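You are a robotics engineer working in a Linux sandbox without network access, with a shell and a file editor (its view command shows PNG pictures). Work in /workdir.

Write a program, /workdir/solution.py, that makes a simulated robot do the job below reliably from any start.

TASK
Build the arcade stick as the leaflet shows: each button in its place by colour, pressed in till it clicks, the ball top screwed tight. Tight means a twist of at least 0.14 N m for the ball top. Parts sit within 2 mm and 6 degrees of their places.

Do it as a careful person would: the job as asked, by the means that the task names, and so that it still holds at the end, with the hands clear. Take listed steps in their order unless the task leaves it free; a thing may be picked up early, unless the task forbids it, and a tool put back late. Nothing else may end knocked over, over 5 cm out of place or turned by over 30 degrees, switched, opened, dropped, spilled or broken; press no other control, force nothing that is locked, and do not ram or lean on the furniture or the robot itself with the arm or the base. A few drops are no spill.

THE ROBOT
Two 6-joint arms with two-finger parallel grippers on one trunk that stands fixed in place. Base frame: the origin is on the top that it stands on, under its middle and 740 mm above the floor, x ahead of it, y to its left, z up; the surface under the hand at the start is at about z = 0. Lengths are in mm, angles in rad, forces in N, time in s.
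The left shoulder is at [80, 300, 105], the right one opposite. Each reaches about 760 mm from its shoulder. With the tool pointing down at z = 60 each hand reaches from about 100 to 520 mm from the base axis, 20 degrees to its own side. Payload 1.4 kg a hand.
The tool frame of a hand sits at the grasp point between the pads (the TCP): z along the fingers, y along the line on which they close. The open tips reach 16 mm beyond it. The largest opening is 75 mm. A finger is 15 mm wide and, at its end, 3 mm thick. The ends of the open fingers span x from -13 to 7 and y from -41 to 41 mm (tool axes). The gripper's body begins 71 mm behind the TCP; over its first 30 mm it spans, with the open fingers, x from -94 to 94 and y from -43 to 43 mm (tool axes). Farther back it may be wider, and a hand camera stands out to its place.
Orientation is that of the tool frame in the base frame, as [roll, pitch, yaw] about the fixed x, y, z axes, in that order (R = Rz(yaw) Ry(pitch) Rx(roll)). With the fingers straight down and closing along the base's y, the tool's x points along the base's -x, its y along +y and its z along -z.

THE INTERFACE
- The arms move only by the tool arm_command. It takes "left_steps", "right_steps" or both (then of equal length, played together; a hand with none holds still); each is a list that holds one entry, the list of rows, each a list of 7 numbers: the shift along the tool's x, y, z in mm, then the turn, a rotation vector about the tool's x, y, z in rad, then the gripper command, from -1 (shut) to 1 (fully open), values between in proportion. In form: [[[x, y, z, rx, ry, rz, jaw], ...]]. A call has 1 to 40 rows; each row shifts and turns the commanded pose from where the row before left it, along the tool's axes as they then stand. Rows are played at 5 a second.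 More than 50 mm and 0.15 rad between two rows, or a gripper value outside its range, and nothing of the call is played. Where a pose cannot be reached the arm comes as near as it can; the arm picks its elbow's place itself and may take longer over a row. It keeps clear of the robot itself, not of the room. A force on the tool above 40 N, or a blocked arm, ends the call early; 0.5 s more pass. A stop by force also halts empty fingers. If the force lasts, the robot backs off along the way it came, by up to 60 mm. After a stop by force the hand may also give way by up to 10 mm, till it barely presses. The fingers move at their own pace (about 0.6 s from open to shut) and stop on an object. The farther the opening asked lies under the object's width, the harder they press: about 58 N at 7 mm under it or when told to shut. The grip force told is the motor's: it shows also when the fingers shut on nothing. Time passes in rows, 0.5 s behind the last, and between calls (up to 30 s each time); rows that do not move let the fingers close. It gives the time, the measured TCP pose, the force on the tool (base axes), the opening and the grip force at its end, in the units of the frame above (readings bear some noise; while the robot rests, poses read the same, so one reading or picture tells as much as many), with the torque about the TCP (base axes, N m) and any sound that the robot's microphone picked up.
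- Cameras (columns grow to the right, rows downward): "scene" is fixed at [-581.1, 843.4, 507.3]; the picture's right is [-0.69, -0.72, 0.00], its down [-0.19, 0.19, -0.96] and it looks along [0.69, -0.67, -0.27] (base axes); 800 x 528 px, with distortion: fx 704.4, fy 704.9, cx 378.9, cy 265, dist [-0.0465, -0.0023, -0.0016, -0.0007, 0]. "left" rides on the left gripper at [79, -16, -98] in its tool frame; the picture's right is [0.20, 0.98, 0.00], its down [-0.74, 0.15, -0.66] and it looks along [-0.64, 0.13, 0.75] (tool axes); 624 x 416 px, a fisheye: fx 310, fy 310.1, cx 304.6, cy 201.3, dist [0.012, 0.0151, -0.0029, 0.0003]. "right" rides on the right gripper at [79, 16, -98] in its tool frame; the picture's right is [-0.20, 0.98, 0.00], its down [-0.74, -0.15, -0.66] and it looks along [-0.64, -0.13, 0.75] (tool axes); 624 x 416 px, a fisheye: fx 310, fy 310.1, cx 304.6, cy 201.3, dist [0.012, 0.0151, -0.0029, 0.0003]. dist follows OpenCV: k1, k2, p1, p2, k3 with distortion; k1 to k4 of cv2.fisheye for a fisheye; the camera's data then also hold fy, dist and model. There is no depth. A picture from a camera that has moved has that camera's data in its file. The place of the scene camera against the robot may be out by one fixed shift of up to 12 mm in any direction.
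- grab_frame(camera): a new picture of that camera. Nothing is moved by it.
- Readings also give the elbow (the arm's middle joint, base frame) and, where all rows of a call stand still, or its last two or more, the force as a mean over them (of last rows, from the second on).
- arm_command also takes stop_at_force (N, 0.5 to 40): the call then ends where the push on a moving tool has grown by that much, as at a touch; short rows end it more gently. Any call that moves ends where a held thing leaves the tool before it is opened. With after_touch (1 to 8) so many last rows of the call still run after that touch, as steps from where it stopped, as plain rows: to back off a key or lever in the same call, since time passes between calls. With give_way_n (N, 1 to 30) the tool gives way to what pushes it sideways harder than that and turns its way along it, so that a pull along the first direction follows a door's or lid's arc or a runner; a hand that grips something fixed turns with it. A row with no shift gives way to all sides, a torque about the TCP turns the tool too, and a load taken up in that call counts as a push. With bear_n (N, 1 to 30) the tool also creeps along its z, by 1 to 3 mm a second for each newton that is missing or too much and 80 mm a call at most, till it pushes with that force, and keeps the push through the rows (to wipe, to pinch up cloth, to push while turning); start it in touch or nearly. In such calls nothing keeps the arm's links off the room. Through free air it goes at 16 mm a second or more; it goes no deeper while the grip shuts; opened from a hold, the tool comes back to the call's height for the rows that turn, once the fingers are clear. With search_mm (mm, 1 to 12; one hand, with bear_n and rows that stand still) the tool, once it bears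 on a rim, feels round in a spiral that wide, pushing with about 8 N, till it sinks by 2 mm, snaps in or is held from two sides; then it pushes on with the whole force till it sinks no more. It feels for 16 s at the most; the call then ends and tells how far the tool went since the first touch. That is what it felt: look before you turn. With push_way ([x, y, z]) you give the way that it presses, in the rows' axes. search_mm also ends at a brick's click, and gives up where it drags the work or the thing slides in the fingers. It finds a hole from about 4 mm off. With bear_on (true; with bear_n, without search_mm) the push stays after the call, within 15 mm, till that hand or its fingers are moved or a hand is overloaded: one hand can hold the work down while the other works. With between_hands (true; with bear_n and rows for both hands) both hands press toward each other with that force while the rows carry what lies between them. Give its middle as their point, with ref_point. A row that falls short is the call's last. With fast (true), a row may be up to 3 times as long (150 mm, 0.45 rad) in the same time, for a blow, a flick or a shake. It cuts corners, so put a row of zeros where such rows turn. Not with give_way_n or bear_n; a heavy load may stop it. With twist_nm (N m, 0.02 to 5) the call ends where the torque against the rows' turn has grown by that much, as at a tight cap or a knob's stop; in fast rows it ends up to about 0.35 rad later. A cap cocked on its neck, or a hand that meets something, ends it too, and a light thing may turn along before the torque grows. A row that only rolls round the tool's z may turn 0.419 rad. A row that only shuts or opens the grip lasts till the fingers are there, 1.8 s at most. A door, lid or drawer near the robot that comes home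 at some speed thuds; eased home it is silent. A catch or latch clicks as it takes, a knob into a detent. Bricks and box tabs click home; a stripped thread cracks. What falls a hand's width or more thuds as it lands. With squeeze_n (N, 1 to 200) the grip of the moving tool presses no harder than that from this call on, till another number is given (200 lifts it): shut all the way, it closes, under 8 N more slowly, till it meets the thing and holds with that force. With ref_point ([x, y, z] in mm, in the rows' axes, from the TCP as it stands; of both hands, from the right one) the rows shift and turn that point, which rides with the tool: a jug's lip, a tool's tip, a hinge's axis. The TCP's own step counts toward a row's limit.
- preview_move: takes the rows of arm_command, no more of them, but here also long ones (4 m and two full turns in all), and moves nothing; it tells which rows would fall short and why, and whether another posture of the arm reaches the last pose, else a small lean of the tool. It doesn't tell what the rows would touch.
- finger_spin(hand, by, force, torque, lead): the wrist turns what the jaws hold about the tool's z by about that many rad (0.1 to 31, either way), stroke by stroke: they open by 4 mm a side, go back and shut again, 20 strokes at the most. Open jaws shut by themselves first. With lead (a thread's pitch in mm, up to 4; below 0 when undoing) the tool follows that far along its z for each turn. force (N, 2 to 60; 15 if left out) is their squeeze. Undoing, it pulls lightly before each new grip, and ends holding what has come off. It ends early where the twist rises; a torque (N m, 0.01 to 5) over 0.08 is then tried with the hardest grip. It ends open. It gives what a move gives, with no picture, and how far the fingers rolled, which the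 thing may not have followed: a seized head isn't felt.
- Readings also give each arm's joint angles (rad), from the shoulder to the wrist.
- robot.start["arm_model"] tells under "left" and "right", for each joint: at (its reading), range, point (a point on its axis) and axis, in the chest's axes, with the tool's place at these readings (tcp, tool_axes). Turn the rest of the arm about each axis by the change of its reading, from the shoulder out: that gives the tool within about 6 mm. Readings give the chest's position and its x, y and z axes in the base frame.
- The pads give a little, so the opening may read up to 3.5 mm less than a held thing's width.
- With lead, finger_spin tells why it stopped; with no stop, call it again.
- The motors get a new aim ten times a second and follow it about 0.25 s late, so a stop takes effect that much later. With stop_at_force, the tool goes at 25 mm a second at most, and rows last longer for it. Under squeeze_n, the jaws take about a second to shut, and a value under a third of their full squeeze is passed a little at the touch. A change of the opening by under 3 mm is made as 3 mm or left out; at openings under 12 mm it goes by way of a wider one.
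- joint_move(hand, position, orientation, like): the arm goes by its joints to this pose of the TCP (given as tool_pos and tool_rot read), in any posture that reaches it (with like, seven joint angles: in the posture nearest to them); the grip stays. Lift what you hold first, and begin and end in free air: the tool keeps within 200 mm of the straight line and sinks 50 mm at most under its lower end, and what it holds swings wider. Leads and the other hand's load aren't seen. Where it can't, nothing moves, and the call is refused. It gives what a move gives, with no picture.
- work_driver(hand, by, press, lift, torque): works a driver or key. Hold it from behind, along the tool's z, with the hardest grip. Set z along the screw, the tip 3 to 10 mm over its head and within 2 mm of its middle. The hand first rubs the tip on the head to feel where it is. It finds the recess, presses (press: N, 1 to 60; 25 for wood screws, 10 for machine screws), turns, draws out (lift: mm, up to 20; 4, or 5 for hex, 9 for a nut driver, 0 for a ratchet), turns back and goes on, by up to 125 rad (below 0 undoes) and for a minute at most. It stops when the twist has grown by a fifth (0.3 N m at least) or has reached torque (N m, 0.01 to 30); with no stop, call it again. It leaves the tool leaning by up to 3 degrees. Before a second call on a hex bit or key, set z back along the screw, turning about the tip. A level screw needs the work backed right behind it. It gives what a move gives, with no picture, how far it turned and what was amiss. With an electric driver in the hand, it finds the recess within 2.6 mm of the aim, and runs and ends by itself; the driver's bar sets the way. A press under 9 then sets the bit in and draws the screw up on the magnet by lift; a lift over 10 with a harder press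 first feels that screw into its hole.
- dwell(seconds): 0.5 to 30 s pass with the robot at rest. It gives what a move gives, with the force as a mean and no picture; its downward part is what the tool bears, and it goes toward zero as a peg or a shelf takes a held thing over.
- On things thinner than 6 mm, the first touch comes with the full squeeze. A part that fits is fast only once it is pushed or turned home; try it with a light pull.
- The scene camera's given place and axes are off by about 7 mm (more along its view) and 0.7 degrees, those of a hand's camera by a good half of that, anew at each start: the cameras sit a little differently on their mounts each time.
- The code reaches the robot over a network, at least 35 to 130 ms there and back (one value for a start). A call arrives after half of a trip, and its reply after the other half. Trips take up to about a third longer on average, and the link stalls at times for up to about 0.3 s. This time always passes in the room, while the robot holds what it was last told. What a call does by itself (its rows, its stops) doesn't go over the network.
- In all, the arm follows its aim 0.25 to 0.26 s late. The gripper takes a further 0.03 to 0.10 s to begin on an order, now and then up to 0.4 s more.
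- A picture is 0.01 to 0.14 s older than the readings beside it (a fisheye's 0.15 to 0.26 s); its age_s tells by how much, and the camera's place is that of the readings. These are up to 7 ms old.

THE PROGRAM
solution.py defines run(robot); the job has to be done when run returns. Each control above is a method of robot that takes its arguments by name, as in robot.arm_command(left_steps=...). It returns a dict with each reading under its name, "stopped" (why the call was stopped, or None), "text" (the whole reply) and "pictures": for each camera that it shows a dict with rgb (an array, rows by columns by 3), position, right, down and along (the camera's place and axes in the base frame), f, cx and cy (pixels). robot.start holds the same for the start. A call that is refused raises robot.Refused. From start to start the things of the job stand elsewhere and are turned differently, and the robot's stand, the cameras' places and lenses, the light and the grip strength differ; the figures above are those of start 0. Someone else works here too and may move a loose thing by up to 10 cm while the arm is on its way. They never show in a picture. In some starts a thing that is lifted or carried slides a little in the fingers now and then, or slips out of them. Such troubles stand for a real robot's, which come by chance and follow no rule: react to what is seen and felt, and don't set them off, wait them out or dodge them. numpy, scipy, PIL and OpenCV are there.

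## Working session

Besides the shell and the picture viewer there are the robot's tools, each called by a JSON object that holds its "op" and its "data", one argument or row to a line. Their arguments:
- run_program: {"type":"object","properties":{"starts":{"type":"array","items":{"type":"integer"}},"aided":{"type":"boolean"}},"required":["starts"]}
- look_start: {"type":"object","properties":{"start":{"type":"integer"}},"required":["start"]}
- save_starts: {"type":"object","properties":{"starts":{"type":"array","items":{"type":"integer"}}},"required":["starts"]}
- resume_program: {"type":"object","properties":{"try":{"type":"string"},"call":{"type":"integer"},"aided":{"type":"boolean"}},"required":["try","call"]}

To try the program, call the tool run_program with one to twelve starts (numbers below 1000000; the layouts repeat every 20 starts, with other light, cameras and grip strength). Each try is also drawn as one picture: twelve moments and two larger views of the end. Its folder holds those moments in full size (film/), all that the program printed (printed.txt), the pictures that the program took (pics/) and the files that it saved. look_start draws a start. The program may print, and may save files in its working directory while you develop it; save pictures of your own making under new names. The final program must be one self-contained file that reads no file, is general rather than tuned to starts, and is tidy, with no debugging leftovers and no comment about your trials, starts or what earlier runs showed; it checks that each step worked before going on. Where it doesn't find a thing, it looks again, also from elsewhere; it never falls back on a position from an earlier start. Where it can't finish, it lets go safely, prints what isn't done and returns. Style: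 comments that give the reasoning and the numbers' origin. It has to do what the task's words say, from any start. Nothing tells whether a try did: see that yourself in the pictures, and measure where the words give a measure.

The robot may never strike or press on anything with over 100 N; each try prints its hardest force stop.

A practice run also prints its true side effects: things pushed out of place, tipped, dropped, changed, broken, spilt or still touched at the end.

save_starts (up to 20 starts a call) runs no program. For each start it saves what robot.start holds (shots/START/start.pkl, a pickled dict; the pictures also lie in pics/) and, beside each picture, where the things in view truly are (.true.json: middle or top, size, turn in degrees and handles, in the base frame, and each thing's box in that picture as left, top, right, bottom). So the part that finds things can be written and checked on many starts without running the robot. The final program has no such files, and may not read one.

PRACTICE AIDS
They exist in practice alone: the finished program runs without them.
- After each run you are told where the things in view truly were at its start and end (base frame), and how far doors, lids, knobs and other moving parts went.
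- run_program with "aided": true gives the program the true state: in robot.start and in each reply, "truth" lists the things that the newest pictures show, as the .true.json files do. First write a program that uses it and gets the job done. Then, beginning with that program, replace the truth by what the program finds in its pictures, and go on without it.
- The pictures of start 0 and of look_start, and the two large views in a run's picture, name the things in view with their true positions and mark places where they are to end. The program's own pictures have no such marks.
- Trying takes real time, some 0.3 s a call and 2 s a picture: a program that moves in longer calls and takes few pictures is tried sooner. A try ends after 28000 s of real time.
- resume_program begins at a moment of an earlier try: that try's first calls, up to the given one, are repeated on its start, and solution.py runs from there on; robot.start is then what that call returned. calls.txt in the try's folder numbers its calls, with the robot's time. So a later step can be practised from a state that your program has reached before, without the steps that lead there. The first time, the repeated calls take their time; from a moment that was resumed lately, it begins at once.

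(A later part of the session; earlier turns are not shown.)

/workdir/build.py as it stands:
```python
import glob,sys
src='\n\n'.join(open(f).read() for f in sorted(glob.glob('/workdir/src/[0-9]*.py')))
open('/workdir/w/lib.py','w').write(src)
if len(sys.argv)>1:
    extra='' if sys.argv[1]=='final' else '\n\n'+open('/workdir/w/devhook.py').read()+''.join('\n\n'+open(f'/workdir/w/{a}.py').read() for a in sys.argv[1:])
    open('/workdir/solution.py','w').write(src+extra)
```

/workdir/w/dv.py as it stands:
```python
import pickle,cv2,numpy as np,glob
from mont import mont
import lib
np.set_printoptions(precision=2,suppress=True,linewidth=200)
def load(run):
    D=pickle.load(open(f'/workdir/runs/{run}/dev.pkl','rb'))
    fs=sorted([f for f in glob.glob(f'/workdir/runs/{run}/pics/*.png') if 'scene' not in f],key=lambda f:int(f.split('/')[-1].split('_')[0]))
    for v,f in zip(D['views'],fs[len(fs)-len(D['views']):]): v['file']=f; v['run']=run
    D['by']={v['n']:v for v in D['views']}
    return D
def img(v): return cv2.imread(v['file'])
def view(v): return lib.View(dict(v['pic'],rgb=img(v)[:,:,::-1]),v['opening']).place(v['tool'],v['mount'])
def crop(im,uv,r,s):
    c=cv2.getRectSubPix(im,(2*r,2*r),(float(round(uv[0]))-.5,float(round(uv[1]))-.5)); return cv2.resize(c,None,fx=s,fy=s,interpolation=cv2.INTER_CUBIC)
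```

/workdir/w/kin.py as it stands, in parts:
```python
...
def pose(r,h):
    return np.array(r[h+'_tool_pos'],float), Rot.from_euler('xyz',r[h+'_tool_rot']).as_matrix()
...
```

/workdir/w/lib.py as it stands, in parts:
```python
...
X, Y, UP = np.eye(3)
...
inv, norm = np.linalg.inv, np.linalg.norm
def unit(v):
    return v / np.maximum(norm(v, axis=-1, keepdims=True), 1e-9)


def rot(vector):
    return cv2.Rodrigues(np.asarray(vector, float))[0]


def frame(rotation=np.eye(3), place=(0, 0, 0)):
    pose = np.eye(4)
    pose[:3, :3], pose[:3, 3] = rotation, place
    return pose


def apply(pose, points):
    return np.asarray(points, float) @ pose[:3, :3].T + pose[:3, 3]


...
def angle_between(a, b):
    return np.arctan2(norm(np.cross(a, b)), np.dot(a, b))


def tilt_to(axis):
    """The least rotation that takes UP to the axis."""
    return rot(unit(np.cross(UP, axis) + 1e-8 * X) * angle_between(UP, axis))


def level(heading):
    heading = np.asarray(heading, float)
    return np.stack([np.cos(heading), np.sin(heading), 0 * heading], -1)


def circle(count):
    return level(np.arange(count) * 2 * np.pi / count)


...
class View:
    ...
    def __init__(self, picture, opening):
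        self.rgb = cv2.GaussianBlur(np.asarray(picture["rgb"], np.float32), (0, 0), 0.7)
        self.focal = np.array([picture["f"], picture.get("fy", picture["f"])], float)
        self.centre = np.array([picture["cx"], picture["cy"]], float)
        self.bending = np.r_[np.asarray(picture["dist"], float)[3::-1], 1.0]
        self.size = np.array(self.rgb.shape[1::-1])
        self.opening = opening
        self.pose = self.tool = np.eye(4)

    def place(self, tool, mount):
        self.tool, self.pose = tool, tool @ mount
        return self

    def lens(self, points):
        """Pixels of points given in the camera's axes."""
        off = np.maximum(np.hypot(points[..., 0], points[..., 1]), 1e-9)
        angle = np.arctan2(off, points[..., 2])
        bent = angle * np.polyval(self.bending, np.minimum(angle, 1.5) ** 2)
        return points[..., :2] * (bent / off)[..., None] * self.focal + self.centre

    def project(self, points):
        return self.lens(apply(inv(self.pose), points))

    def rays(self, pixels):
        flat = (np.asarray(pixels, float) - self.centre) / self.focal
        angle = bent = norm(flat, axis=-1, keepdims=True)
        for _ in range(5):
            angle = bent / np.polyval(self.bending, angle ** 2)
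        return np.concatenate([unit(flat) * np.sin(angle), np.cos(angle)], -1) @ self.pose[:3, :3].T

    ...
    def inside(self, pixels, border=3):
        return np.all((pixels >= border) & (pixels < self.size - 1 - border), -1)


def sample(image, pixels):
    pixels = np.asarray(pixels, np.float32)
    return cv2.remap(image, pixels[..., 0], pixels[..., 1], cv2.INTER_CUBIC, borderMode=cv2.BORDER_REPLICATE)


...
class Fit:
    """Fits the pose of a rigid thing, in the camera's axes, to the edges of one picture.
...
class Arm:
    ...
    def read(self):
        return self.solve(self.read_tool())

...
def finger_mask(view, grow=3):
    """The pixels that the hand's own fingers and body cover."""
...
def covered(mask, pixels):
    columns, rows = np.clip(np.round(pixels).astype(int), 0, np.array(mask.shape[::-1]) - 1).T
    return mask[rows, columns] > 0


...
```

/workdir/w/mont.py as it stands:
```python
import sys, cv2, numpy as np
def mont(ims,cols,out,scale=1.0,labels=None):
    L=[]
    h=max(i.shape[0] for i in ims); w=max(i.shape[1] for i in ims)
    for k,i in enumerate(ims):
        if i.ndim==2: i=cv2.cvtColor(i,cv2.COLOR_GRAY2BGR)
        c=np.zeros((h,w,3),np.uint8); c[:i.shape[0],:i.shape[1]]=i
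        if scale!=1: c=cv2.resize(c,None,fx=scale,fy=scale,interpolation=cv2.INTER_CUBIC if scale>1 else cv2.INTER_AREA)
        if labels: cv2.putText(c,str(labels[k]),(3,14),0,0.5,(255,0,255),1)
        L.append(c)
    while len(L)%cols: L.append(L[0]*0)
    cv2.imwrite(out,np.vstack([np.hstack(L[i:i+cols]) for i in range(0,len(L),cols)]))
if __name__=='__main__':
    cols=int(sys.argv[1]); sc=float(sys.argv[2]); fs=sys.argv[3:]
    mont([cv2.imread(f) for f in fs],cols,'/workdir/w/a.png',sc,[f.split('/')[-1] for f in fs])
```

View /workdir/w/a.png

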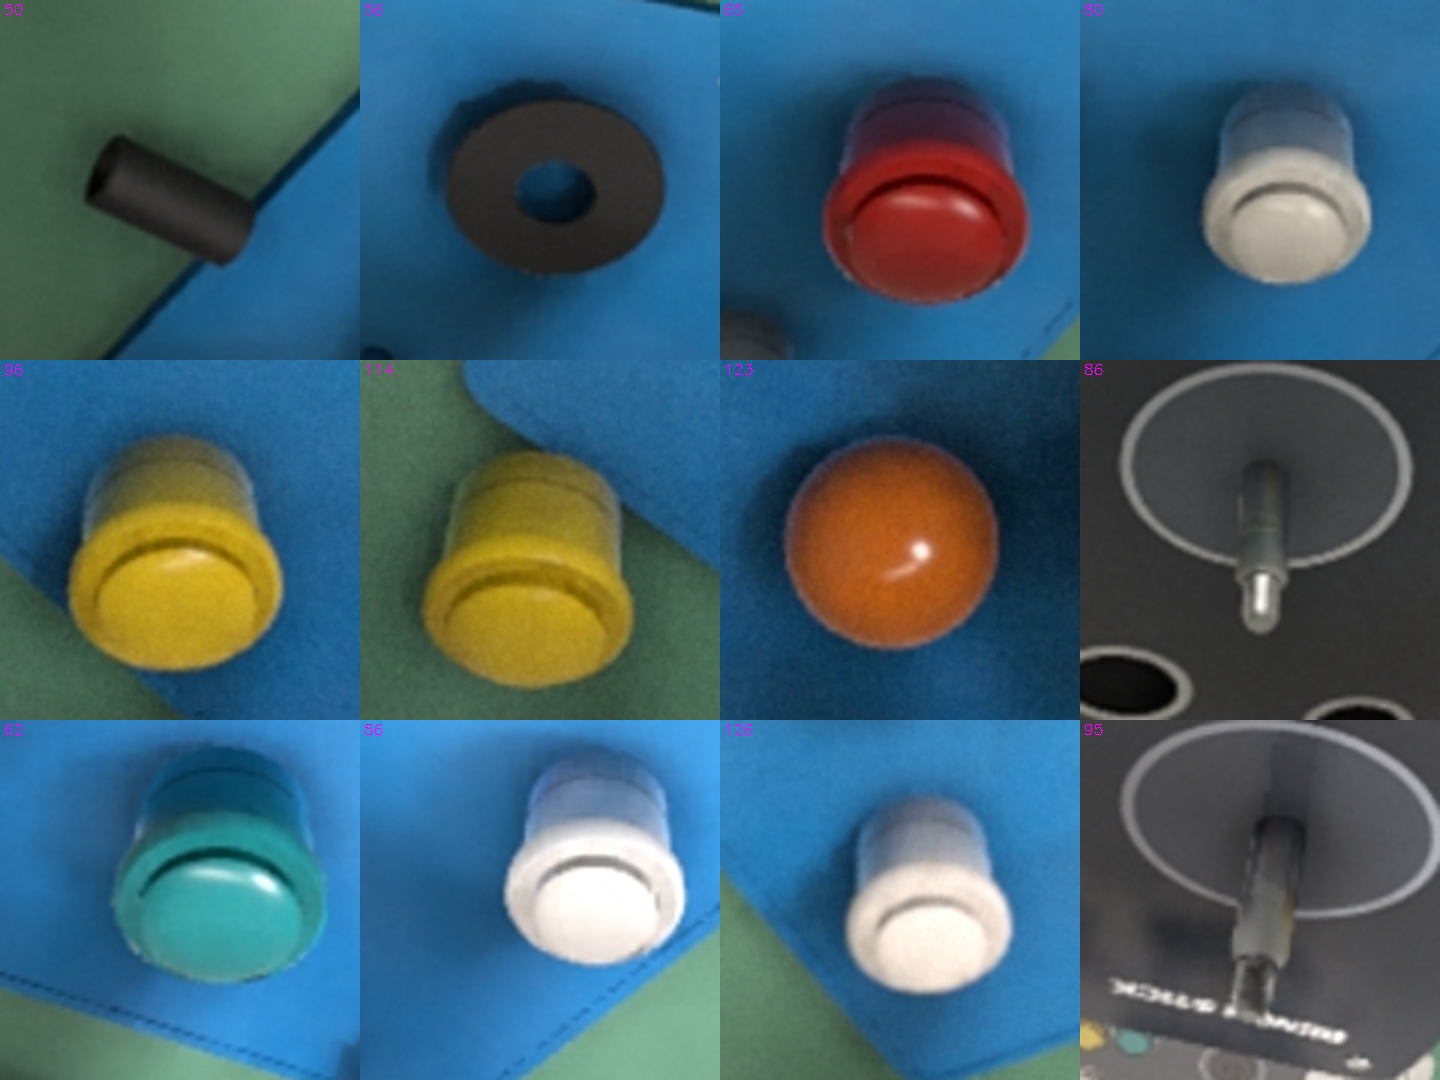

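```bash
cd /workdir && cat > src/50_shapes.py <<'E'
# --------------------------------------------------------------------------------------------------
# The parts. All are turned shapes: a pose's z is the part's axis, its origin the part's middle.
# --------------------------------------------------------------------------------------------------
class Shape:
    """A solid turned from a profile of (radius, height) pairs, listed from the foot up."""

    def __init__(self, *profile):
        profile = np.array(profile, float)
        self.height, self.radius = profile[-1, 1], profile[:, 0].max()
        self.radii, self.levels = profile[:, 0], profile[:, 1] - self.height / 2
        slopes = unit(np.diff(profile, axis=0))
        self.normals = np.vstack([[0, -1], slopes[:, ::-1] * [1, -1], [0, 1]])  # of the faces: outward, up

    def holds(self, points, margin=0.0):
        """Which points, in the part's axes, lie inside it (grown by the margin)."""
        return ((np.abs(points[..., 2]) < self.height / 2 + margin)
                & (norm(points[..., :2], axis=-1) < np.interp(points[..., 2], self.levels, self.radii) + margin))

    def rings(self, count):
        return self.radii[:, None, None] * circle(count) + self.levels[:, None, None] * UP

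    def contour(self, eye):
        """Points, tangents and outward sides of the outline seen from an eye in the part's axes."""
        out = circle(int(3.5 * self.radius) + 12)
        rings = self.rings(len(out))
        normals = self.normals[:, :1, None] * out + self.normals[:, 1:, None] * UP
        rim = (np.sum(normals[:-1] * (eye - rings), -1) > 0) != (np.sum(normals[1:] * (eye - rings), -1) > 0)
        points, facing = [rings[rim]], [(normals[:-1] + normals[1:])[rim]]
        tangents = [np.broadcast_to(np.cross(UP, out), rings.shape)[rim]]
        for k, (outward, upward) in enumerate(self.normals[1:-1]):  # where the sight grazes a face
            grazing = (self.radii[k] - upward * (eye[2] - self.levels[k]) / max(outward, 1e-6)) / norm(eye[:2])
            for turn in np.arccos(grazing) * np.array([1, -1]) if abs(grazing) < 1 else ():
                side = level(np.arctan2(eye[1], eye[0]) + turn)
                a, b = self.radii[k:k + 2, None] * side + self.levels[k:k + 2, None] * UP
                line = np.linspace(a, b, 2 * int(norm(b - a) / 1.6 + 0.5) + 1)[1::2]
                points.append(line)
                tangents.append(np.tile(unit(b - a), (len(line), 1)))
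                facing.append(np.tile(outward * side + upward * UP, (len(line), 1)))
        points, tangents, facing = np.vstack(points), np.vstack(tangents), np.vstack(facing)
        sight = points[:, None] + np.arange(1, 36, 1.5)[:, None] * unit(eye - points)[:, None]
        seen = ~self.holds(sight, -0.15).any(1)
        return points[seen], tangents[seen], facing[seen]

    def foot_depth(self, axis):
        """How far the lowest point lies below the middle, with the axis pointing this way."""
        return np.max(self.radii * norm(axis[:2]) - self.levels * axis[2])
E
python3 build.py && cd w && cat > b3.py <<'E'
from dv import *
from lib import *
def button(R,rb,rf,rc,zl=5,zf=25,hf=3,h=32):
    return Shape((rf,0),(rb,zl),(rb,zf),(R,zf+.01),(R,zf+hf-1.3),(R-1.3,zf+hf),(rc,zf+hf+.01),(rc,h-2.2),(rc-1.5,h-0.8),(5,h))
BIG=button(16.2,14.6,13.5,12.3); SM=button(13.1,11.6,10.5,9.3)
def diff(a,b): return norm(a-b,axis=-1)
def draw(im,V,shape,pose,c0,r,s,col=(0,255,0)):
    pts=shape.contour(inv(pose)[:3,3])[0]; uv=V.lens(apply(pose,pts))
    for q in (uv-np.round(c0)+r+.5)*s-.5: cv2.circle(im,(int(round(q[0])),int(round(q[1]))),1,col,-1)
if __name__=='__main__':
  ims=[];lab=[]
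  for run,ns in (('006_start0',(62,65,80,96,93,117)),('006_start13',(62,65,68,86,126,99))):
    D=load(run)
    c=[t['centre'] for v in D['views'] for t in v['truth'] if 'case' in t['name']][0]
    off=(D['case'][:3,3]-c)*[1,1,0]
    for n in ns:
        v=D['by'][n]; V=view(v)
        p=np.array(v['tag'][1]['centre'])+off
        S=SM if 'white' in v['tag'][0] else BIG
        f=Fit(V,lambda P:(*S.contour(inv(P)[:3,3]),diff),inv(V.pose)@frame(place=p),[5,5,5,.03,.03,.01],(10,8,6,4,3,2,2,2))
        P=V.pose@f.pose; print(n,f.found,f.share,P[:3,3]-p,P[:3,2])
        c0=V.project(p); im=crop(img(v),c0,45,4); draw(im,V,S,f.pose,c0,45,4)
        ims.append(im); lab.append(n)
  mont(ims,4,'a.png',1,lab)
E
python3 b3.py
```

```text
62 128 0.7710843373493976 [-1.61  3.89  2.04] [-0.03 -0.01  1.  ]
65 142 0.8452380952380952 [-1.4   3.8   1.63] [-0.01 -0.02  1.  ]
80 116 0.7945205479452054 [-3.    2.94  1.91] [-0.01 -0.02  1.  ]
96 115 0.6804733727810651 [-0.04 -1.43  1.86] [-0.    0.02  1.  ]
93 130 0.7558139534883721 [-0.73 -1.9   1.78] [-0.02  0.01  1.  ]
117 117 0.78 [-1.55  0.26  1.5 ] [-0.01  0.02  1.  ]
62 61 0.3546511627906977 [ 2.47  5.15 -9.05] [0.07 0.01 1.  ]
65 49 0.28823529411764703 [ 0.15  0.72 -2.79] [-0.04  0.02  1.  ]
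68 43 0.25595238095238093 [ 1.28  7.01 -5.33] [-0.02 -0.05  1.  ]
86 39 0.2653061224489796 [ -0.47   6.68 -10.74] [0.01 0.   1.  ]
126 104 0.7123287671232876 [-2.05  5.26  2.98] [-0.02  0.02  1.  ]
99 143 0.8411764705882353 [-2.15  1.3   1.31] [-0.02 -0.    1.  ]
```

View /workdir/w/a.png

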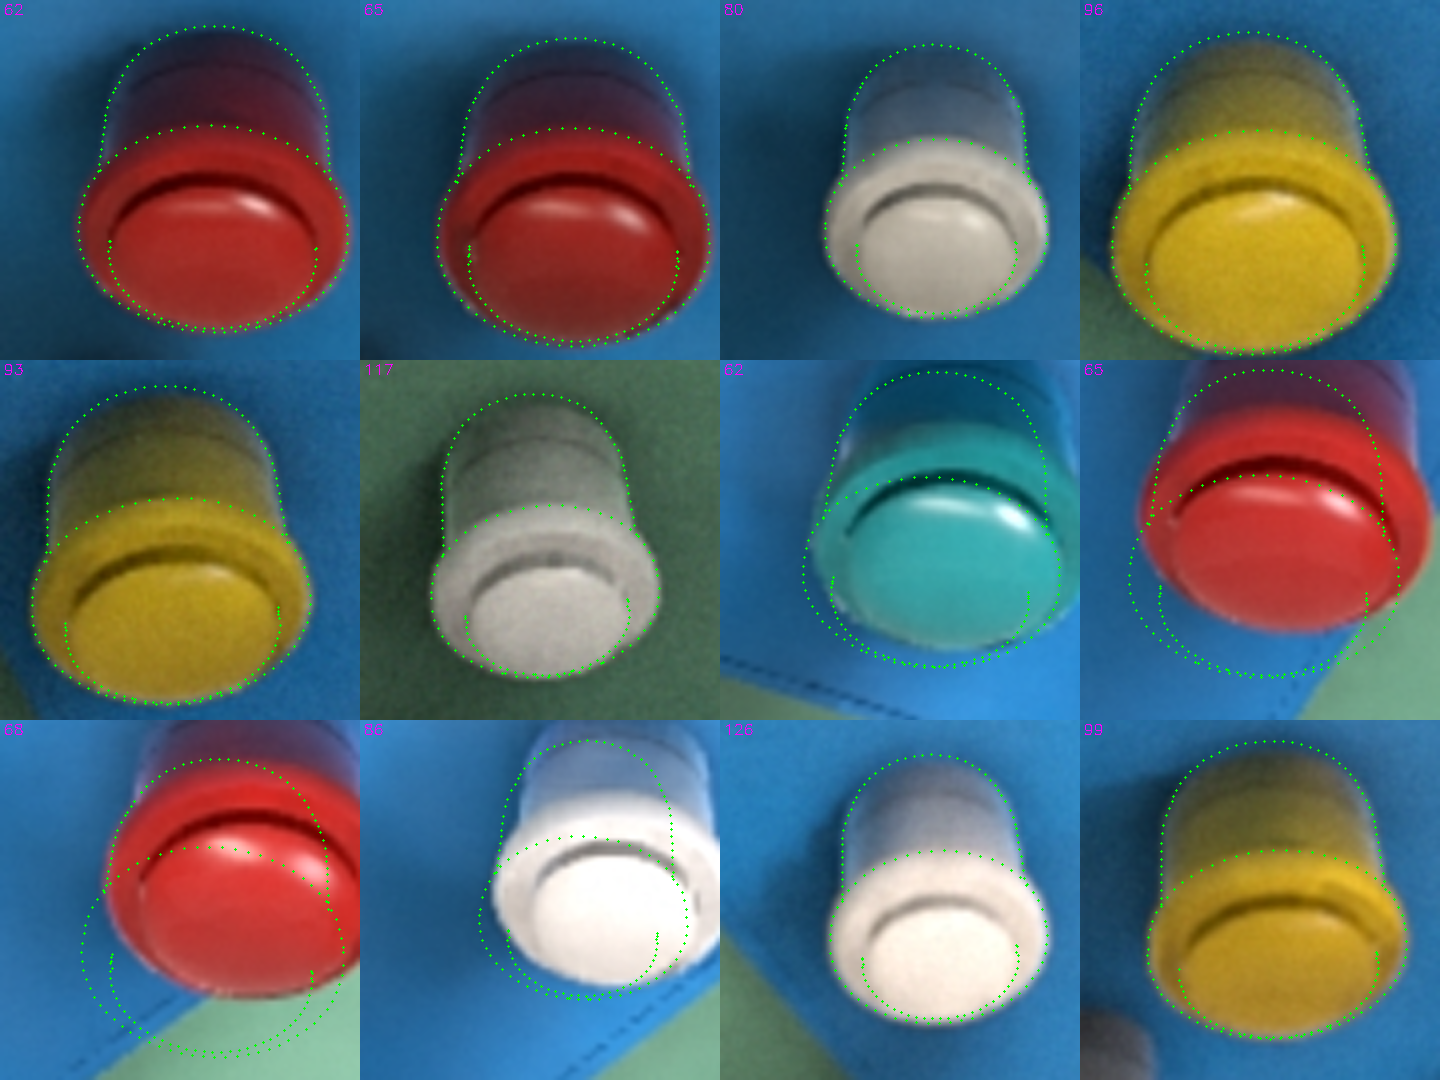

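```bash
cd /workdir/w && cat > b4.py <<'E'
from dv import *
import json,collections
C=collections.defaultdict(list)
def add(im,things,key):
    for t in things:
        if 'box' not in t or not any(w in t['name'] for w in('button','ball','washer','sleeve')): continue
        l,tp,r,b=t['box']
        if r-l<14 or l<2 or r>620 or tp<2 or b>330: continue
        fy=0.68 if 'button' in t['name'] else 0.5
        fx=0.18 if 'washer' in t['name'] else 0.5
        x=int(l+(r-l)*fx); y=int(tp+(b-tp)*fy); k=max(1,(r-l)//8)
        C[t['name']].append((np.median(im[y-k:y+k+1,x-k:x+k+1].reshape(-1,3),0)[::-1],key))
for s in range(20):
    for c in('left','right'):
        add(cv2.imread(f'../shots/{s}/pics/000_{c}.png'),json.load(open(f'../shots/{s}/pics/000_{c}.true.json'))['things'],(s,c))
for run in ('006_start0','006_start13','006_start10','005_start15'):
    D=load(run)
    for v in D['views']: add(img(v),v['truth'],(run,v['n']))
W=np.full((700,1440,3),255,np.uint8)
for k,(n,L) in enumerate(sorted(C.items())):
    A=np.array([l[0] for l in L]); h=cv2.cvtColor((A/255).astype(np.float32)[None],cv2.COLOR_RGB2HSV)[0]
    if 'red' in n: h[:,0]=(h[:,0]+180)%360-180
    print(n,len(L),'H',np.percentile(h[:,0],[3,15,50,85,97]),'S',np.percentile(h[:,1],[3,15,50,85,97]),'V',np.percentile(h[:,2],[3,15,50,85,97]))
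    for a,q in zip(A,h): cv2.circle(W,(int((q[0]+30)%360*4),int(700-q[1]*690)),4,tuple(int(x) for x in a[::-1]),-1)
cv2.imwrite('a.png',W)
ims=[cv2.imread(f'../shots/{s}/pics/000_{c}.png') for s in range(20) for c in('left','right')]
mont(ims,8,'b.png',0.32)
E
python3 b4.py
```

```text
Traceback (most recent call last):
  File "/workdir/w/b4.py", line 17, in <module>
    D=load(run)
  File "/workdir/w/dv.py", line 6, in load
    D=pickle.load(open(f'/workdir/runs/{run}/dev.pkl','rb'))
                  ~~~~^^^^^^^^^^^^^^^^^^^^^^^^^^^^^^^^^^^^^
FileNotFoundError: [Errno 2] No such file or directory: '/workdir/runs/005_start15/dev.pkl'
```

```bash
cd /workdir/w && sed -i "s/,'005_start15'//" b4.py && python3 b4.py
```

```text
ball top 8 H [24.42 24.8  25.2  25.43 26.09] S [0.79 0.81 0.83 0.84 0.84] V [0.78 0.85 0.89 0.98 0.99]
purple button 19 H [262.13 264.82 268.7  272.35 277.73] S [0.47 0.5  0.52 0.56 0.56] V [0.3  0.41 0.52 0.6  0.66]
red button 21 H [-64.     0.     2.07   2.86   3.06] S [0.5  0.73 0.75 0.79 0.8 ] V [0.4  0.6  0.67 0.79 0.82]
shaft sleeve 8 H [202.82 204.18 211.88 217.8  219.56] S [0.18 0.43 0.51 0.74 0.78] V [0.07 0.08 0.11 0.17 0.17]
small white button 34 H [  0.    20.    44.51 220.5  280.35] S [0.   0.01 0.05 0.09 0.11] V [0.65 0.77 0.9  1.   1.  ]
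teal button 31 H [176.13 176.82 181.68 185.13 186.23] S [0.62 0.63 0.66 0.69 0.74] V [0.33 0.4  0.52 0.61 0.76]
yellow button 15 H [45.99 46.74 48.35 49.73 51.02] S [0.75 0.8  0.82 0.84 0.86] V [0.74 0.77 0.88 0.97 0.99]
```

View /workdir/w/b.png

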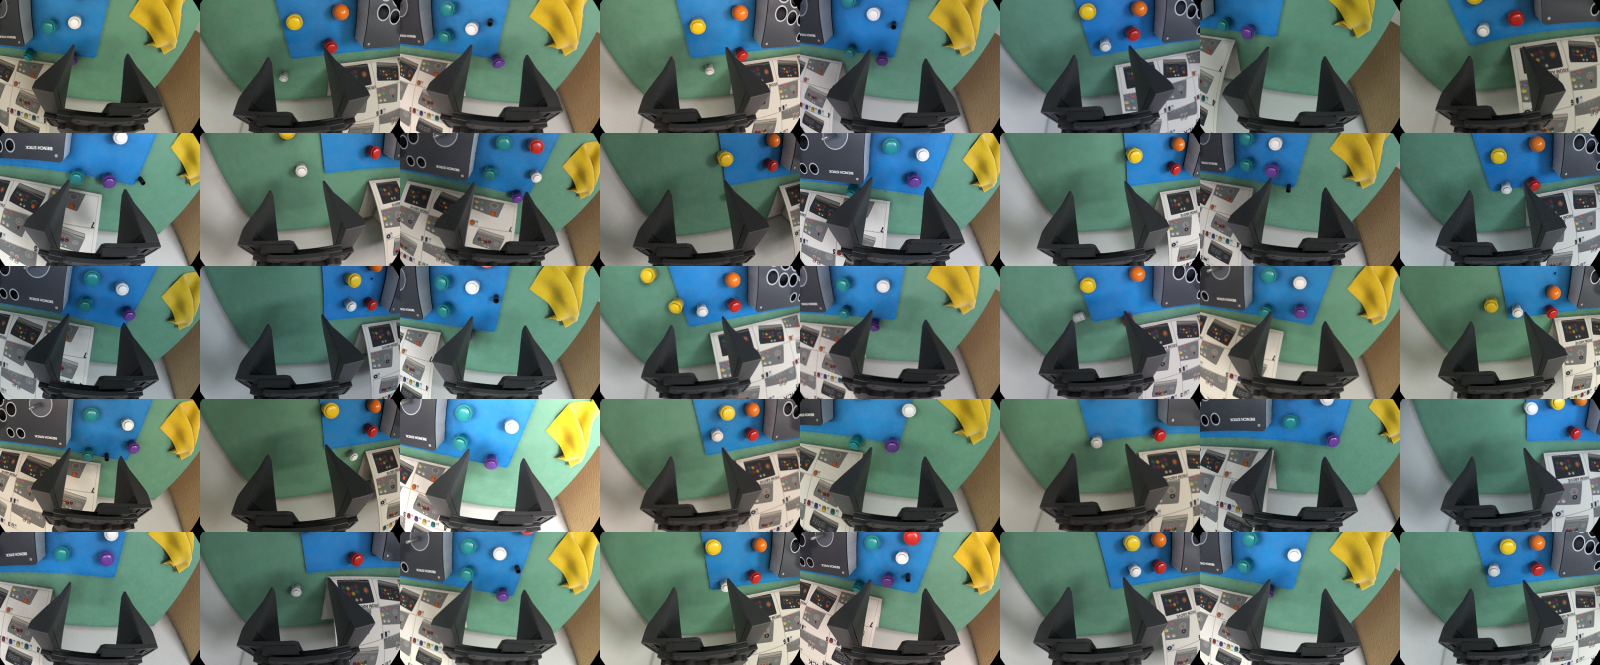

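```bash
cd /workdir/w && cat > b5.py <<'E'
from dv import *
D=load('006_start10')
mont([img(v) for v in D['views'] if v['tag']=='survey'][1:],3,'a.png',0.85,[v['n'] for v in D['views'] if v['tag']=='survey'][1:])
E
python3 b5.py
```

```text
(no output)
```

View /workdir/w/a.png

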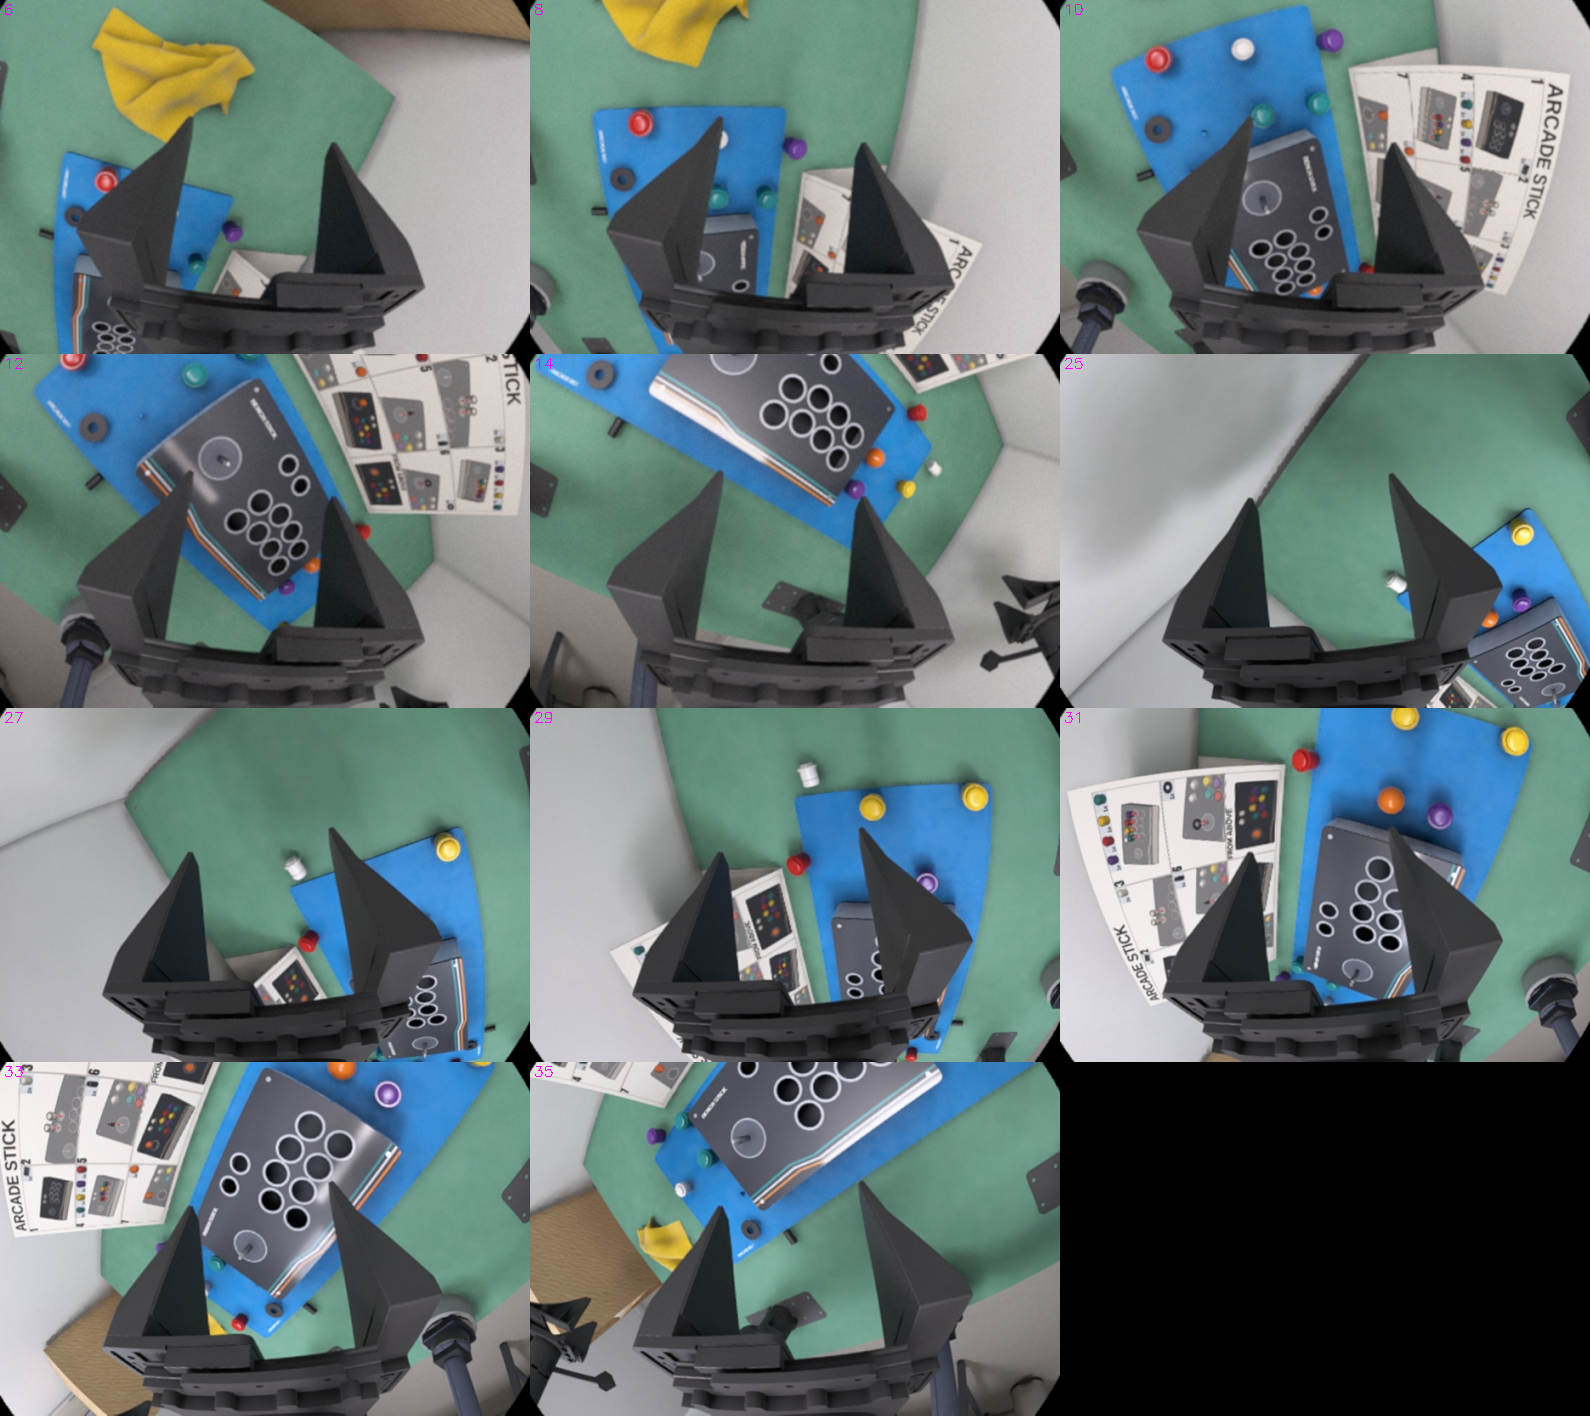

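```bash
cd /workdir && python3 - <<'E'
s=open('src/50_shapes.py').read()
s=s.replace('''    """A solid turned from a profile of (radius, height) pairs, listed from the foot up."""

    def __init__(self, *profile):
        profile = np.array(profile, float)
''','''    """A solid turned from a profile of (radius, height) pairs, listed from the foot up.

    Each of `mouths` is the rim of a bore or groove: its radius, its height and the way (1 is up) it faces.
    """

    def __init__(self, profile, mouths=()):
        profile, self.mouths = np.array(profile, float), mouths
''')
s=s.replace('''        points, tangents, facing = np.vstack(points), np.vstack(tangents), np.vstack(facing)
''','''        for radius, height, way in self.mouths:
            if (eye[2] - height + self.height / 2) * way > 0.15 * norm(eye):
                points.append(radius * out + (height - self.height / 2) * UP)
                tangents.append(np.cross(UP, out))
                facing.append(-out)
        points, tangents, facing = np.vstack(points), np.vstack(tangents), np.vstack(facing)
''')
s+='''

def button_shape(size):
    """A snap-in button for a hole of this radius: lead-in, body, flange and cap, as seen in close-ups."""
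    return Shape([(size - 1.5, 0), (size - 0.4, 5), (size - 0.4, 25), (size + 1.2, 25.01), (size + 1.2, 26.7),
                  (size - 0.1, 28), (size - 2.8, 28.01), (size - 2.8, 29.8), (size - 4.3, 31.2), (5, 32)],
                 [(size - 2.3, 28.05, 1)])


def tube_shape(outer, inner, length):
    return Shape([(outer, 0), (outer, length)], [(inner, length, 1), (inner, 0, -1)])


BIG_BUTTON, SMALL_BUTTON = button_shape(15.0), button_shape(12.0)
SLEEVE, WASHER = tube_shape(6.3, 5.0, 25.0), tube_shape(19.0, 7.0, 1.6)
BALL = Shape([(17 * np.sin(a), 17 - 17 * np.cos(a)) for a in np.linspace(0, np.pi, 19)])


class Kind:
    """A kind of part: its shape and the bounds of its hue (degrees), saturation and brightness."""

    def __init__(self, name, shape, hue=(0, 360), saturation=(0, 1), brightness=(0.3, 9)):
        self.name, self.shape, self.hue, self.saturation, self.brightness = name, shape, hue, saturation, brightness

    def mask(self, view):
        hue, saturation, brightness = view.tones
        return (((hue - self.hue[0]) % 360 <= self.hue[1] - self.hue[0])
                & (self.saturation[0] <= saturation) & (saturation <= self.saturation[1])
                & (self.brightness[0] <= brightness) & (brightness <= self.brightness[1])).astype(np.uint8)


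TEAL = Kind("teal button", BIG_BUTTON, (168, 194), (0.45, 1))
YELLOW = Kind("yellow button", BIG_BUTTON, (38, 68), (0.45, 1))
RED = Kind("red button", BIG_BUTTON, (-20, 12), (0.45, 1))
PURPLE = Kind("purple button", BIG_BUTTON, (246, 300), (0.3, 1))
WHITE = Kind("white button", SMALL_BUTTON, saturation=(0, 0.22), brightness=(0.8, 9))
SHAFT_SLEEVE = Kind("shaft sleeve", SLEEVE, saturation=(0, 0.3), brightness=(0, 0.7))
DUST_WASHER = Kind("dust washer", WASHER, saturation=(0, 0.3), brightness=(0, 0.9))
BALL_TOP = Kind("ball top", BALL, (13, 37), (0.5, 1))
KINDS = [TEAL, YELLOW, RED, PURPLE, WHITE, SHAFT_SLEEVE, DUST_WASHER, BALL_TOP]

# Directions about 12 degrees apart all over the sphere (a Fibonacci spiral), straight up first.
RISES = np.linspace(1, -1, 300)
DIRECTIONS = level(2.39996 * np.arange(300)) * np.sqrt(1 - RISES ** 2)[:, None] + RISES[:, None] * UP


def differing(before, after):
    return norm(after - before, axis=-1)


class Sighting:
    """The pose of a part that best explains the edges round a rough place in one picture.

    Each of `axes` is tried at every shift up to `play` mm across the view, and the best few are refined.
    With `floor` the part rests at that height; else it lies as far from the camera as `place`.
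    """

    def __init__(self, view, kind, place, axes, play, floor=None, hidden=None):
        self.view, self.kind, self.shape = view, kind, kind.shape
        self.hidden = finger_mask(view) if hidden is None else hidden
        eye = view.pose[:3, 3]
        poses = []
        for axis in axes:
            height = place[2] if floor is None else floor + self.shape.foot_depth(axis)
            poses.append(inv(view.pose) @ frame(tilt_to(axis), eye + (place - eye) * (height - eye[2]) / (place[2] - eye[2])))
        self.scale = view.focal[0] / norm(place - eye)  # px a mm
        fits = [self.refine(pose) for pose in self.search(poses, view.project(place), play)]
        best = max(fits, key=lambda fit: fit.score)
        self.pose, self.score, self.share = view.pose @ best.pose, best.score, best.share
        self.fits = fits

    def edges(self, pose):
        points, tangents, facing = self.shape.contour(inv(pose)[:3, 3])
        pixels = self.view.lens(apply(pose, points))
        use = self.view.inside(pixels) & ~covered(self.hidden, pixels)
        return points[use], tangents[use], facing[use], differing

    def search(self, poses, middle, play):
        """The best few of the poses, each shifted to where its outline lies on the most edges."""
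        view, half = self.view, play + 32
        cell = max(self.scale * self.shape.radius / 16, 1.0)
        span = np.arange(-half, half + 1) * cell
        grid = middle + np.stack(np.meshgrid(span, span), -1)
        patch = sample(cv2.GaussianBlur(view.rgb, (0, 0), 0.4 * cell), grid)
        coloured = cv2.erode(sample(self.kind.mask(view), grid), np.ones((3, 3)))
        down, right = np.gradient(patch, axis=(0, 1))
        slopes = np.array([norm(right * c + down * s, axis=-1) for c, s, _ in circle(24)[:12]])
        slopes = np.maximum(slopes - np.roll(slopes, 6, 0), 0)
        gain = slopes / (slopes + 8) - 0.3
        windows = np.lib.stride_tricks.sliding_window_view(gain, (2 * play + 1,) * 2, (1, 2))
        ranked = []
        for pose in poses:
            points, tangents, _, _ = self.edges(pose)
            pixels = view.lens(apply(pose, points))
            along = view.lens(apply(pose, points + 0.1 * tangents)) - pixels
            bins = np.round(np.arctan2(along[:, 1], along[:, 0]) * 12 / np.pi + 6).astype(int) % 12
            columns, rows = np.clip(np.round((pixels - middle) / cell).astype(int) + 32, 0, 64).T
            scores = windows[bins, rows, columns].sum(0)
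            shift = (np.array(cv2.minMaxLoc(scores)[3]) - play) * cell
            ray = view.rays(middle + shift) @ view.pose[:3, :3]
            ranked.append((scores.max(), frame(rot(np.cross(unit(pose[:3, 3]), ray))) @ pose))
        best = []
        for _, pose in sorted(ranked, key=lambda entry: -entry[0]):
            if len(best) < 4 and all(angle_between(pose[:3, 2], other[:3, 2]) > 0.3 for other in best):
                best.append(pose)
        return best

    def refine(self, pose):
        fit = Fit(self.view, self.edges, pose, [4, 4, 4, 0.15, 0.15, 0.01], (5, 4, 3, 2, 2, 2))
        fit.score = fit.found * (1 - 0.4 / max(fit.share, 0.01))
        return fit
'''
open('src/50_shapes.py','w').write(s)
s=open('src/20_view.py').read()
s=s.replace('''        self.opening = opening
''','''        self.opening = opening
        hue, saturation, value = cv2.split(cv2.cvtColor(self.rgb, cv2.COLOR_RGB2HSV))
        # Saturation is damped in the dark, where it is mostly grain. Brightness is told against that of
        # the picture's coloured parts, the table and the mat, so that the exposure drops out.
        saturation *= value / np.maximum(value, 80)
        self.tones = hue, saturation, value / np.median(np.r_[self.rgb[..., 1][saturation > 0.25], 100])
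''')
open('src/20_view.py','w').write(s)
E
python3 build.py && cd w && cat > b6.py <<'E'
from dv import *
from lib import *
from b3 import draw
import time,sys
ims=[];lab=[]
for run in sys.argv[1:]:
    D=load(run)
    c=[t['centre'] for v in D['views'] for t in v['truth'] if 'case' in t['name']][0]
    off=(D['case'][:3,3]-c)*[1,1,0]
    for v in D['views']:
        if isinstance(v['tag'],str): continue
        V=view(v); n=v['n']
        p=np.array(v['tag'][1]['centre'])+off
        K=[k for k in KINDS if k.name in v['tag'][0]][0]
        t0=time.time()
        s=Sighting(V,K,p,DIRECTIONS[:1] if K is BALL_TOP else DIRECTIONS if 'button' in K.name else DIRECTIONS[:160],14,floor=5)
        P=s.pose; print(n,K.name,round(s.score),round(s.share,2),P[:3,3]-p,round(np.degrees(angle_between(UP,P[:3,2]))),v['tag'][1]['tilt'],[round(f.score) for f in s.fits],round(time.time()-t0,2))
        c0=V.project(P[:3,3]); im=crop(img(v),c0,50,2); draw(im,V,K.shape,inv(V.pose)@P,c0,50,2)
        ims.append(im); lab.append(n)
mont(ims,9,'a.png',1,lab)
E
python3 b6.py 006_start0 006_start13
```

```text
Traceback (most recent call last):
  File "/workdir/w/b6.py", line 3, in <module>
    from b3 import draw
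  File "/workdir/w/b3.py", line 5, in <module>
    BIG=button(16.2,14.6,13.5,12.3); SM=button(13.1,11.6,10.5,9.3)
  File "/workdir/w/b3.py", line 4, in button
    return Shape((rf,0),(rb,zl),(rb,zf),(R,zf+.01),(R,zf+hf-1.3),(R-1.3,zf+hf),(rc,zf+hf+.01),(rc,h-2.2),(rc-1.5,h-0.8),(5,h))
TypeError: Shape.__init__() takes from 2 to 3 positional arguments but 11 were given
```

```bash
cd /workdir/w && cat >> dv.py <<'E'
def draw(im,V,shape,pose,c0,r,s,col=(0,255,0)):
    pts=shape.contour(lib.inv(pose)[:3,3])[0]; uv=V.lens(lib.apply(pose,pts))
    for q in (uv-np.round(c0)+r+.5)*s-.5: cv2.circle(im,(int(round(q[0])),int(round(q[1]))),1 if s>2 else 0,col,-1)
E
sed -i '/from b3/d' b6.py; python3 b6.py 006_start0 006_start13
```

```text
47 shaft sleeve 42 0.82 [ 2.06 -2.44  1.34] 89 90 [39, 42, 6, 13] 0.13
50 shaft sleeve 50 0.9 [ 0.17 -3.56  1.31] 89 90 [48, 50, 23, 11] 0.12
53 dust washer 78 0.89 [1.31 1.51 0.85] 0 0 [78, 72, 75, 73] 0.15
56 dust washer 83 0.92 [1.42 2.55 0.59] 0 0 [83, 82, 82, 16] 0.14
59 teal button 51 0.66 [-5.27  2.92  0.36] 22 14 [51, 25, 40, 37] 0.37
62 red button 76 0.76 [-1.49  3.9   2.07] 1 0 [76, -11, 27, 23] 0.36
65 red button 81 0.78 [-1.73  3.77  2.65] 2 0 [81, 16, 44, 11] 0.36
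68 purple button 79 0.78 [-1.27  3.93 -2.69] 1 0 [79, 22, 32, 13] 0.37
71 teal button 46 0.62 [ 0.46  1.77 -2.05] 1 0 [46, 19, 2, 22] 0.36
74 teal button 60 0.68 [-0.49  2.55 -1.26] 1 0 [60, 1, 13, 12] 0.36
77 white button 59 0.72 [-3.09  3.43  1.96] 1 0 [59, 8, 18, 32] 0.36
80 white button 72 0.79 [-2.54  3.17  1.3 ] 1 0 [72, 16, 35, 9] 0.34
93 yellow button 71 0.73 [ 0.02 -2.02  1.29] 1 0 [71, 30, 9, -16] 0.35
96 yellow button 63 0.7 [ 0.18 -1.64  1.6 ] 1 0 [63, 7, 14, 4] 0.35
99 purple button 70 0.73 [-2.01 -2.76  3.28] 1 0 [70, 28, 27, 17] 0.35
102 purple button 47 0.62 [-0.33 -1.92  2.36] 2 0 [47, -4, 31, 18] 0.35
105 red button 84 0.79 [-1.08 -1.32  0.6 ] 1 0 [84, 35, 34, 36] 0.35
108 red button 86 0.81 [ 0.58 -0.87 -0.81] 2 0 [86, 26, 14, 12] 0.35
111 yellow button 74 0.75 [ 0.97 -4.44  2.9 ] 6 9 [74, 50, -5, 10] 0.36
114 yellow button 82 0.78 [ 0.87 -4.17  3.45] 7 9 [82, -2, 12, 8] 0.35
117 white button 57 0.71 [-1.12  0.14  1.08] 1 0 [57, 0, 27, -3] 0.34
120 ball top 62 1.0 [-2.7  -1.8   2.63] 3 0 [62] 0.02
123 ball top 59 1.0 [-2.   -0.86  2.29] 3 0 [59] 0.02
47 shaft sleeve 0 0.39 [ 3.54 -1.83  3.74] 68 0 [0, -4, -2, -10] 0.12
50 shaft sleeve 6 0.5 [ 6.71 -6.21 -0.94] 90 0 [3, 0, 6, -16] 0.12
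53 dust washer 80 0.91 [-6.92 -0.88 -2.19] 0 0 [74, 70, 80, 9] 0.14
56 dust washer 81 0.91 [-7.18 -0.01 -1.82] 0 0 [81, 81, 81, 18] 0.14
59 teal button 64 0.7 [-7.93  2.92 -1.58] 1 0 [64, 63, 17, 36] 0.36
62 teal button 68 0.72 [-6.87  4.39 -3.2 ] 5 0 [68, 56, 23, 18] 0.36
65 red button 64 0.7 [-9.88  0.02 -1.77] 5 0 [64, 35, 13, 15] 0.36
68 red button 40 0.59 [-16.83  -3.87   9.08] 24 0 [40, 38, 26, 30] 0.36
71 purple button 68 0.72 [-10.65   3.43  -1.46] 1 0 [68, 10, 14, 26] 0.36
74 purple button 52 0.65 [-12.81   0.23   3.23] 4 0 [52, 8, 16, 20] 0.37
77 teal button 78 0.78 [-6.55  1.49 -2.16] 6 0 [78, 25, 38, 37] 0.35
80 teal button 71 0.73 [-7.99  1.96 -1.68] 4 0 [71, 39, 20, 38] 0.35
83 white button 54 0.69 [-13.75   1.22   1.15] 1 0 [54, 14, 13, -3] 0.34
86 white button 62 0.73 [-12.87   1.05  -0.14] 6 0 [62, 3, 25, 15] 0.34
99 yellow button 97 0.86 [-1.72  1.36  1.12] 1 0 [97, 14, 11, 38] 0.36
102 yellow button 70 0.74 [-1.57  3.18  1.62] 1 0 [70, 19, 16, -3] 0.35
105 purple button 58 0.67 [-2.7  -1.99  2.52] 1 0 [58, 17, 20, 31] 0.35
108 purple button 78 0.77 [-2.48 -0.08  3.22] 0 0 [78, 36, 7, 18] 0.35
111 red button 69 0.73 [-2.19  2.05  0.71] 1 0 [69, 14, 42, 30] 0.36
114 red button 70 0.73 [-1.72  3.87  2.3 ] 2 0 [70, 7, -2, -5] 0.36
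117 yellow button 87 0.81 [ 0.01 -0.63 -0.77] 0 0 [87, 41, 24, 27] 0.36
120 yellow button 76 0.76 [-0.51  1.03  0.67] 0 0 [1, 76, 34, 62] 0.36
123 white button 68 0.76 [-3.25  3.58  2.31] 1 0 [68, 16, 36, 33] 0.34
126 white button 60 0.72 [-1.4   4.98  2.19] 1 0 [60, 25, 26, 3] 0.34
129 ball top 64 1.0 [-4.15 -0.2   2.74] 2 0 [64] 0.02
132 ball top 61 0.99 [-3.94  2.05  3.43] 1 0 [61] 0.02
```

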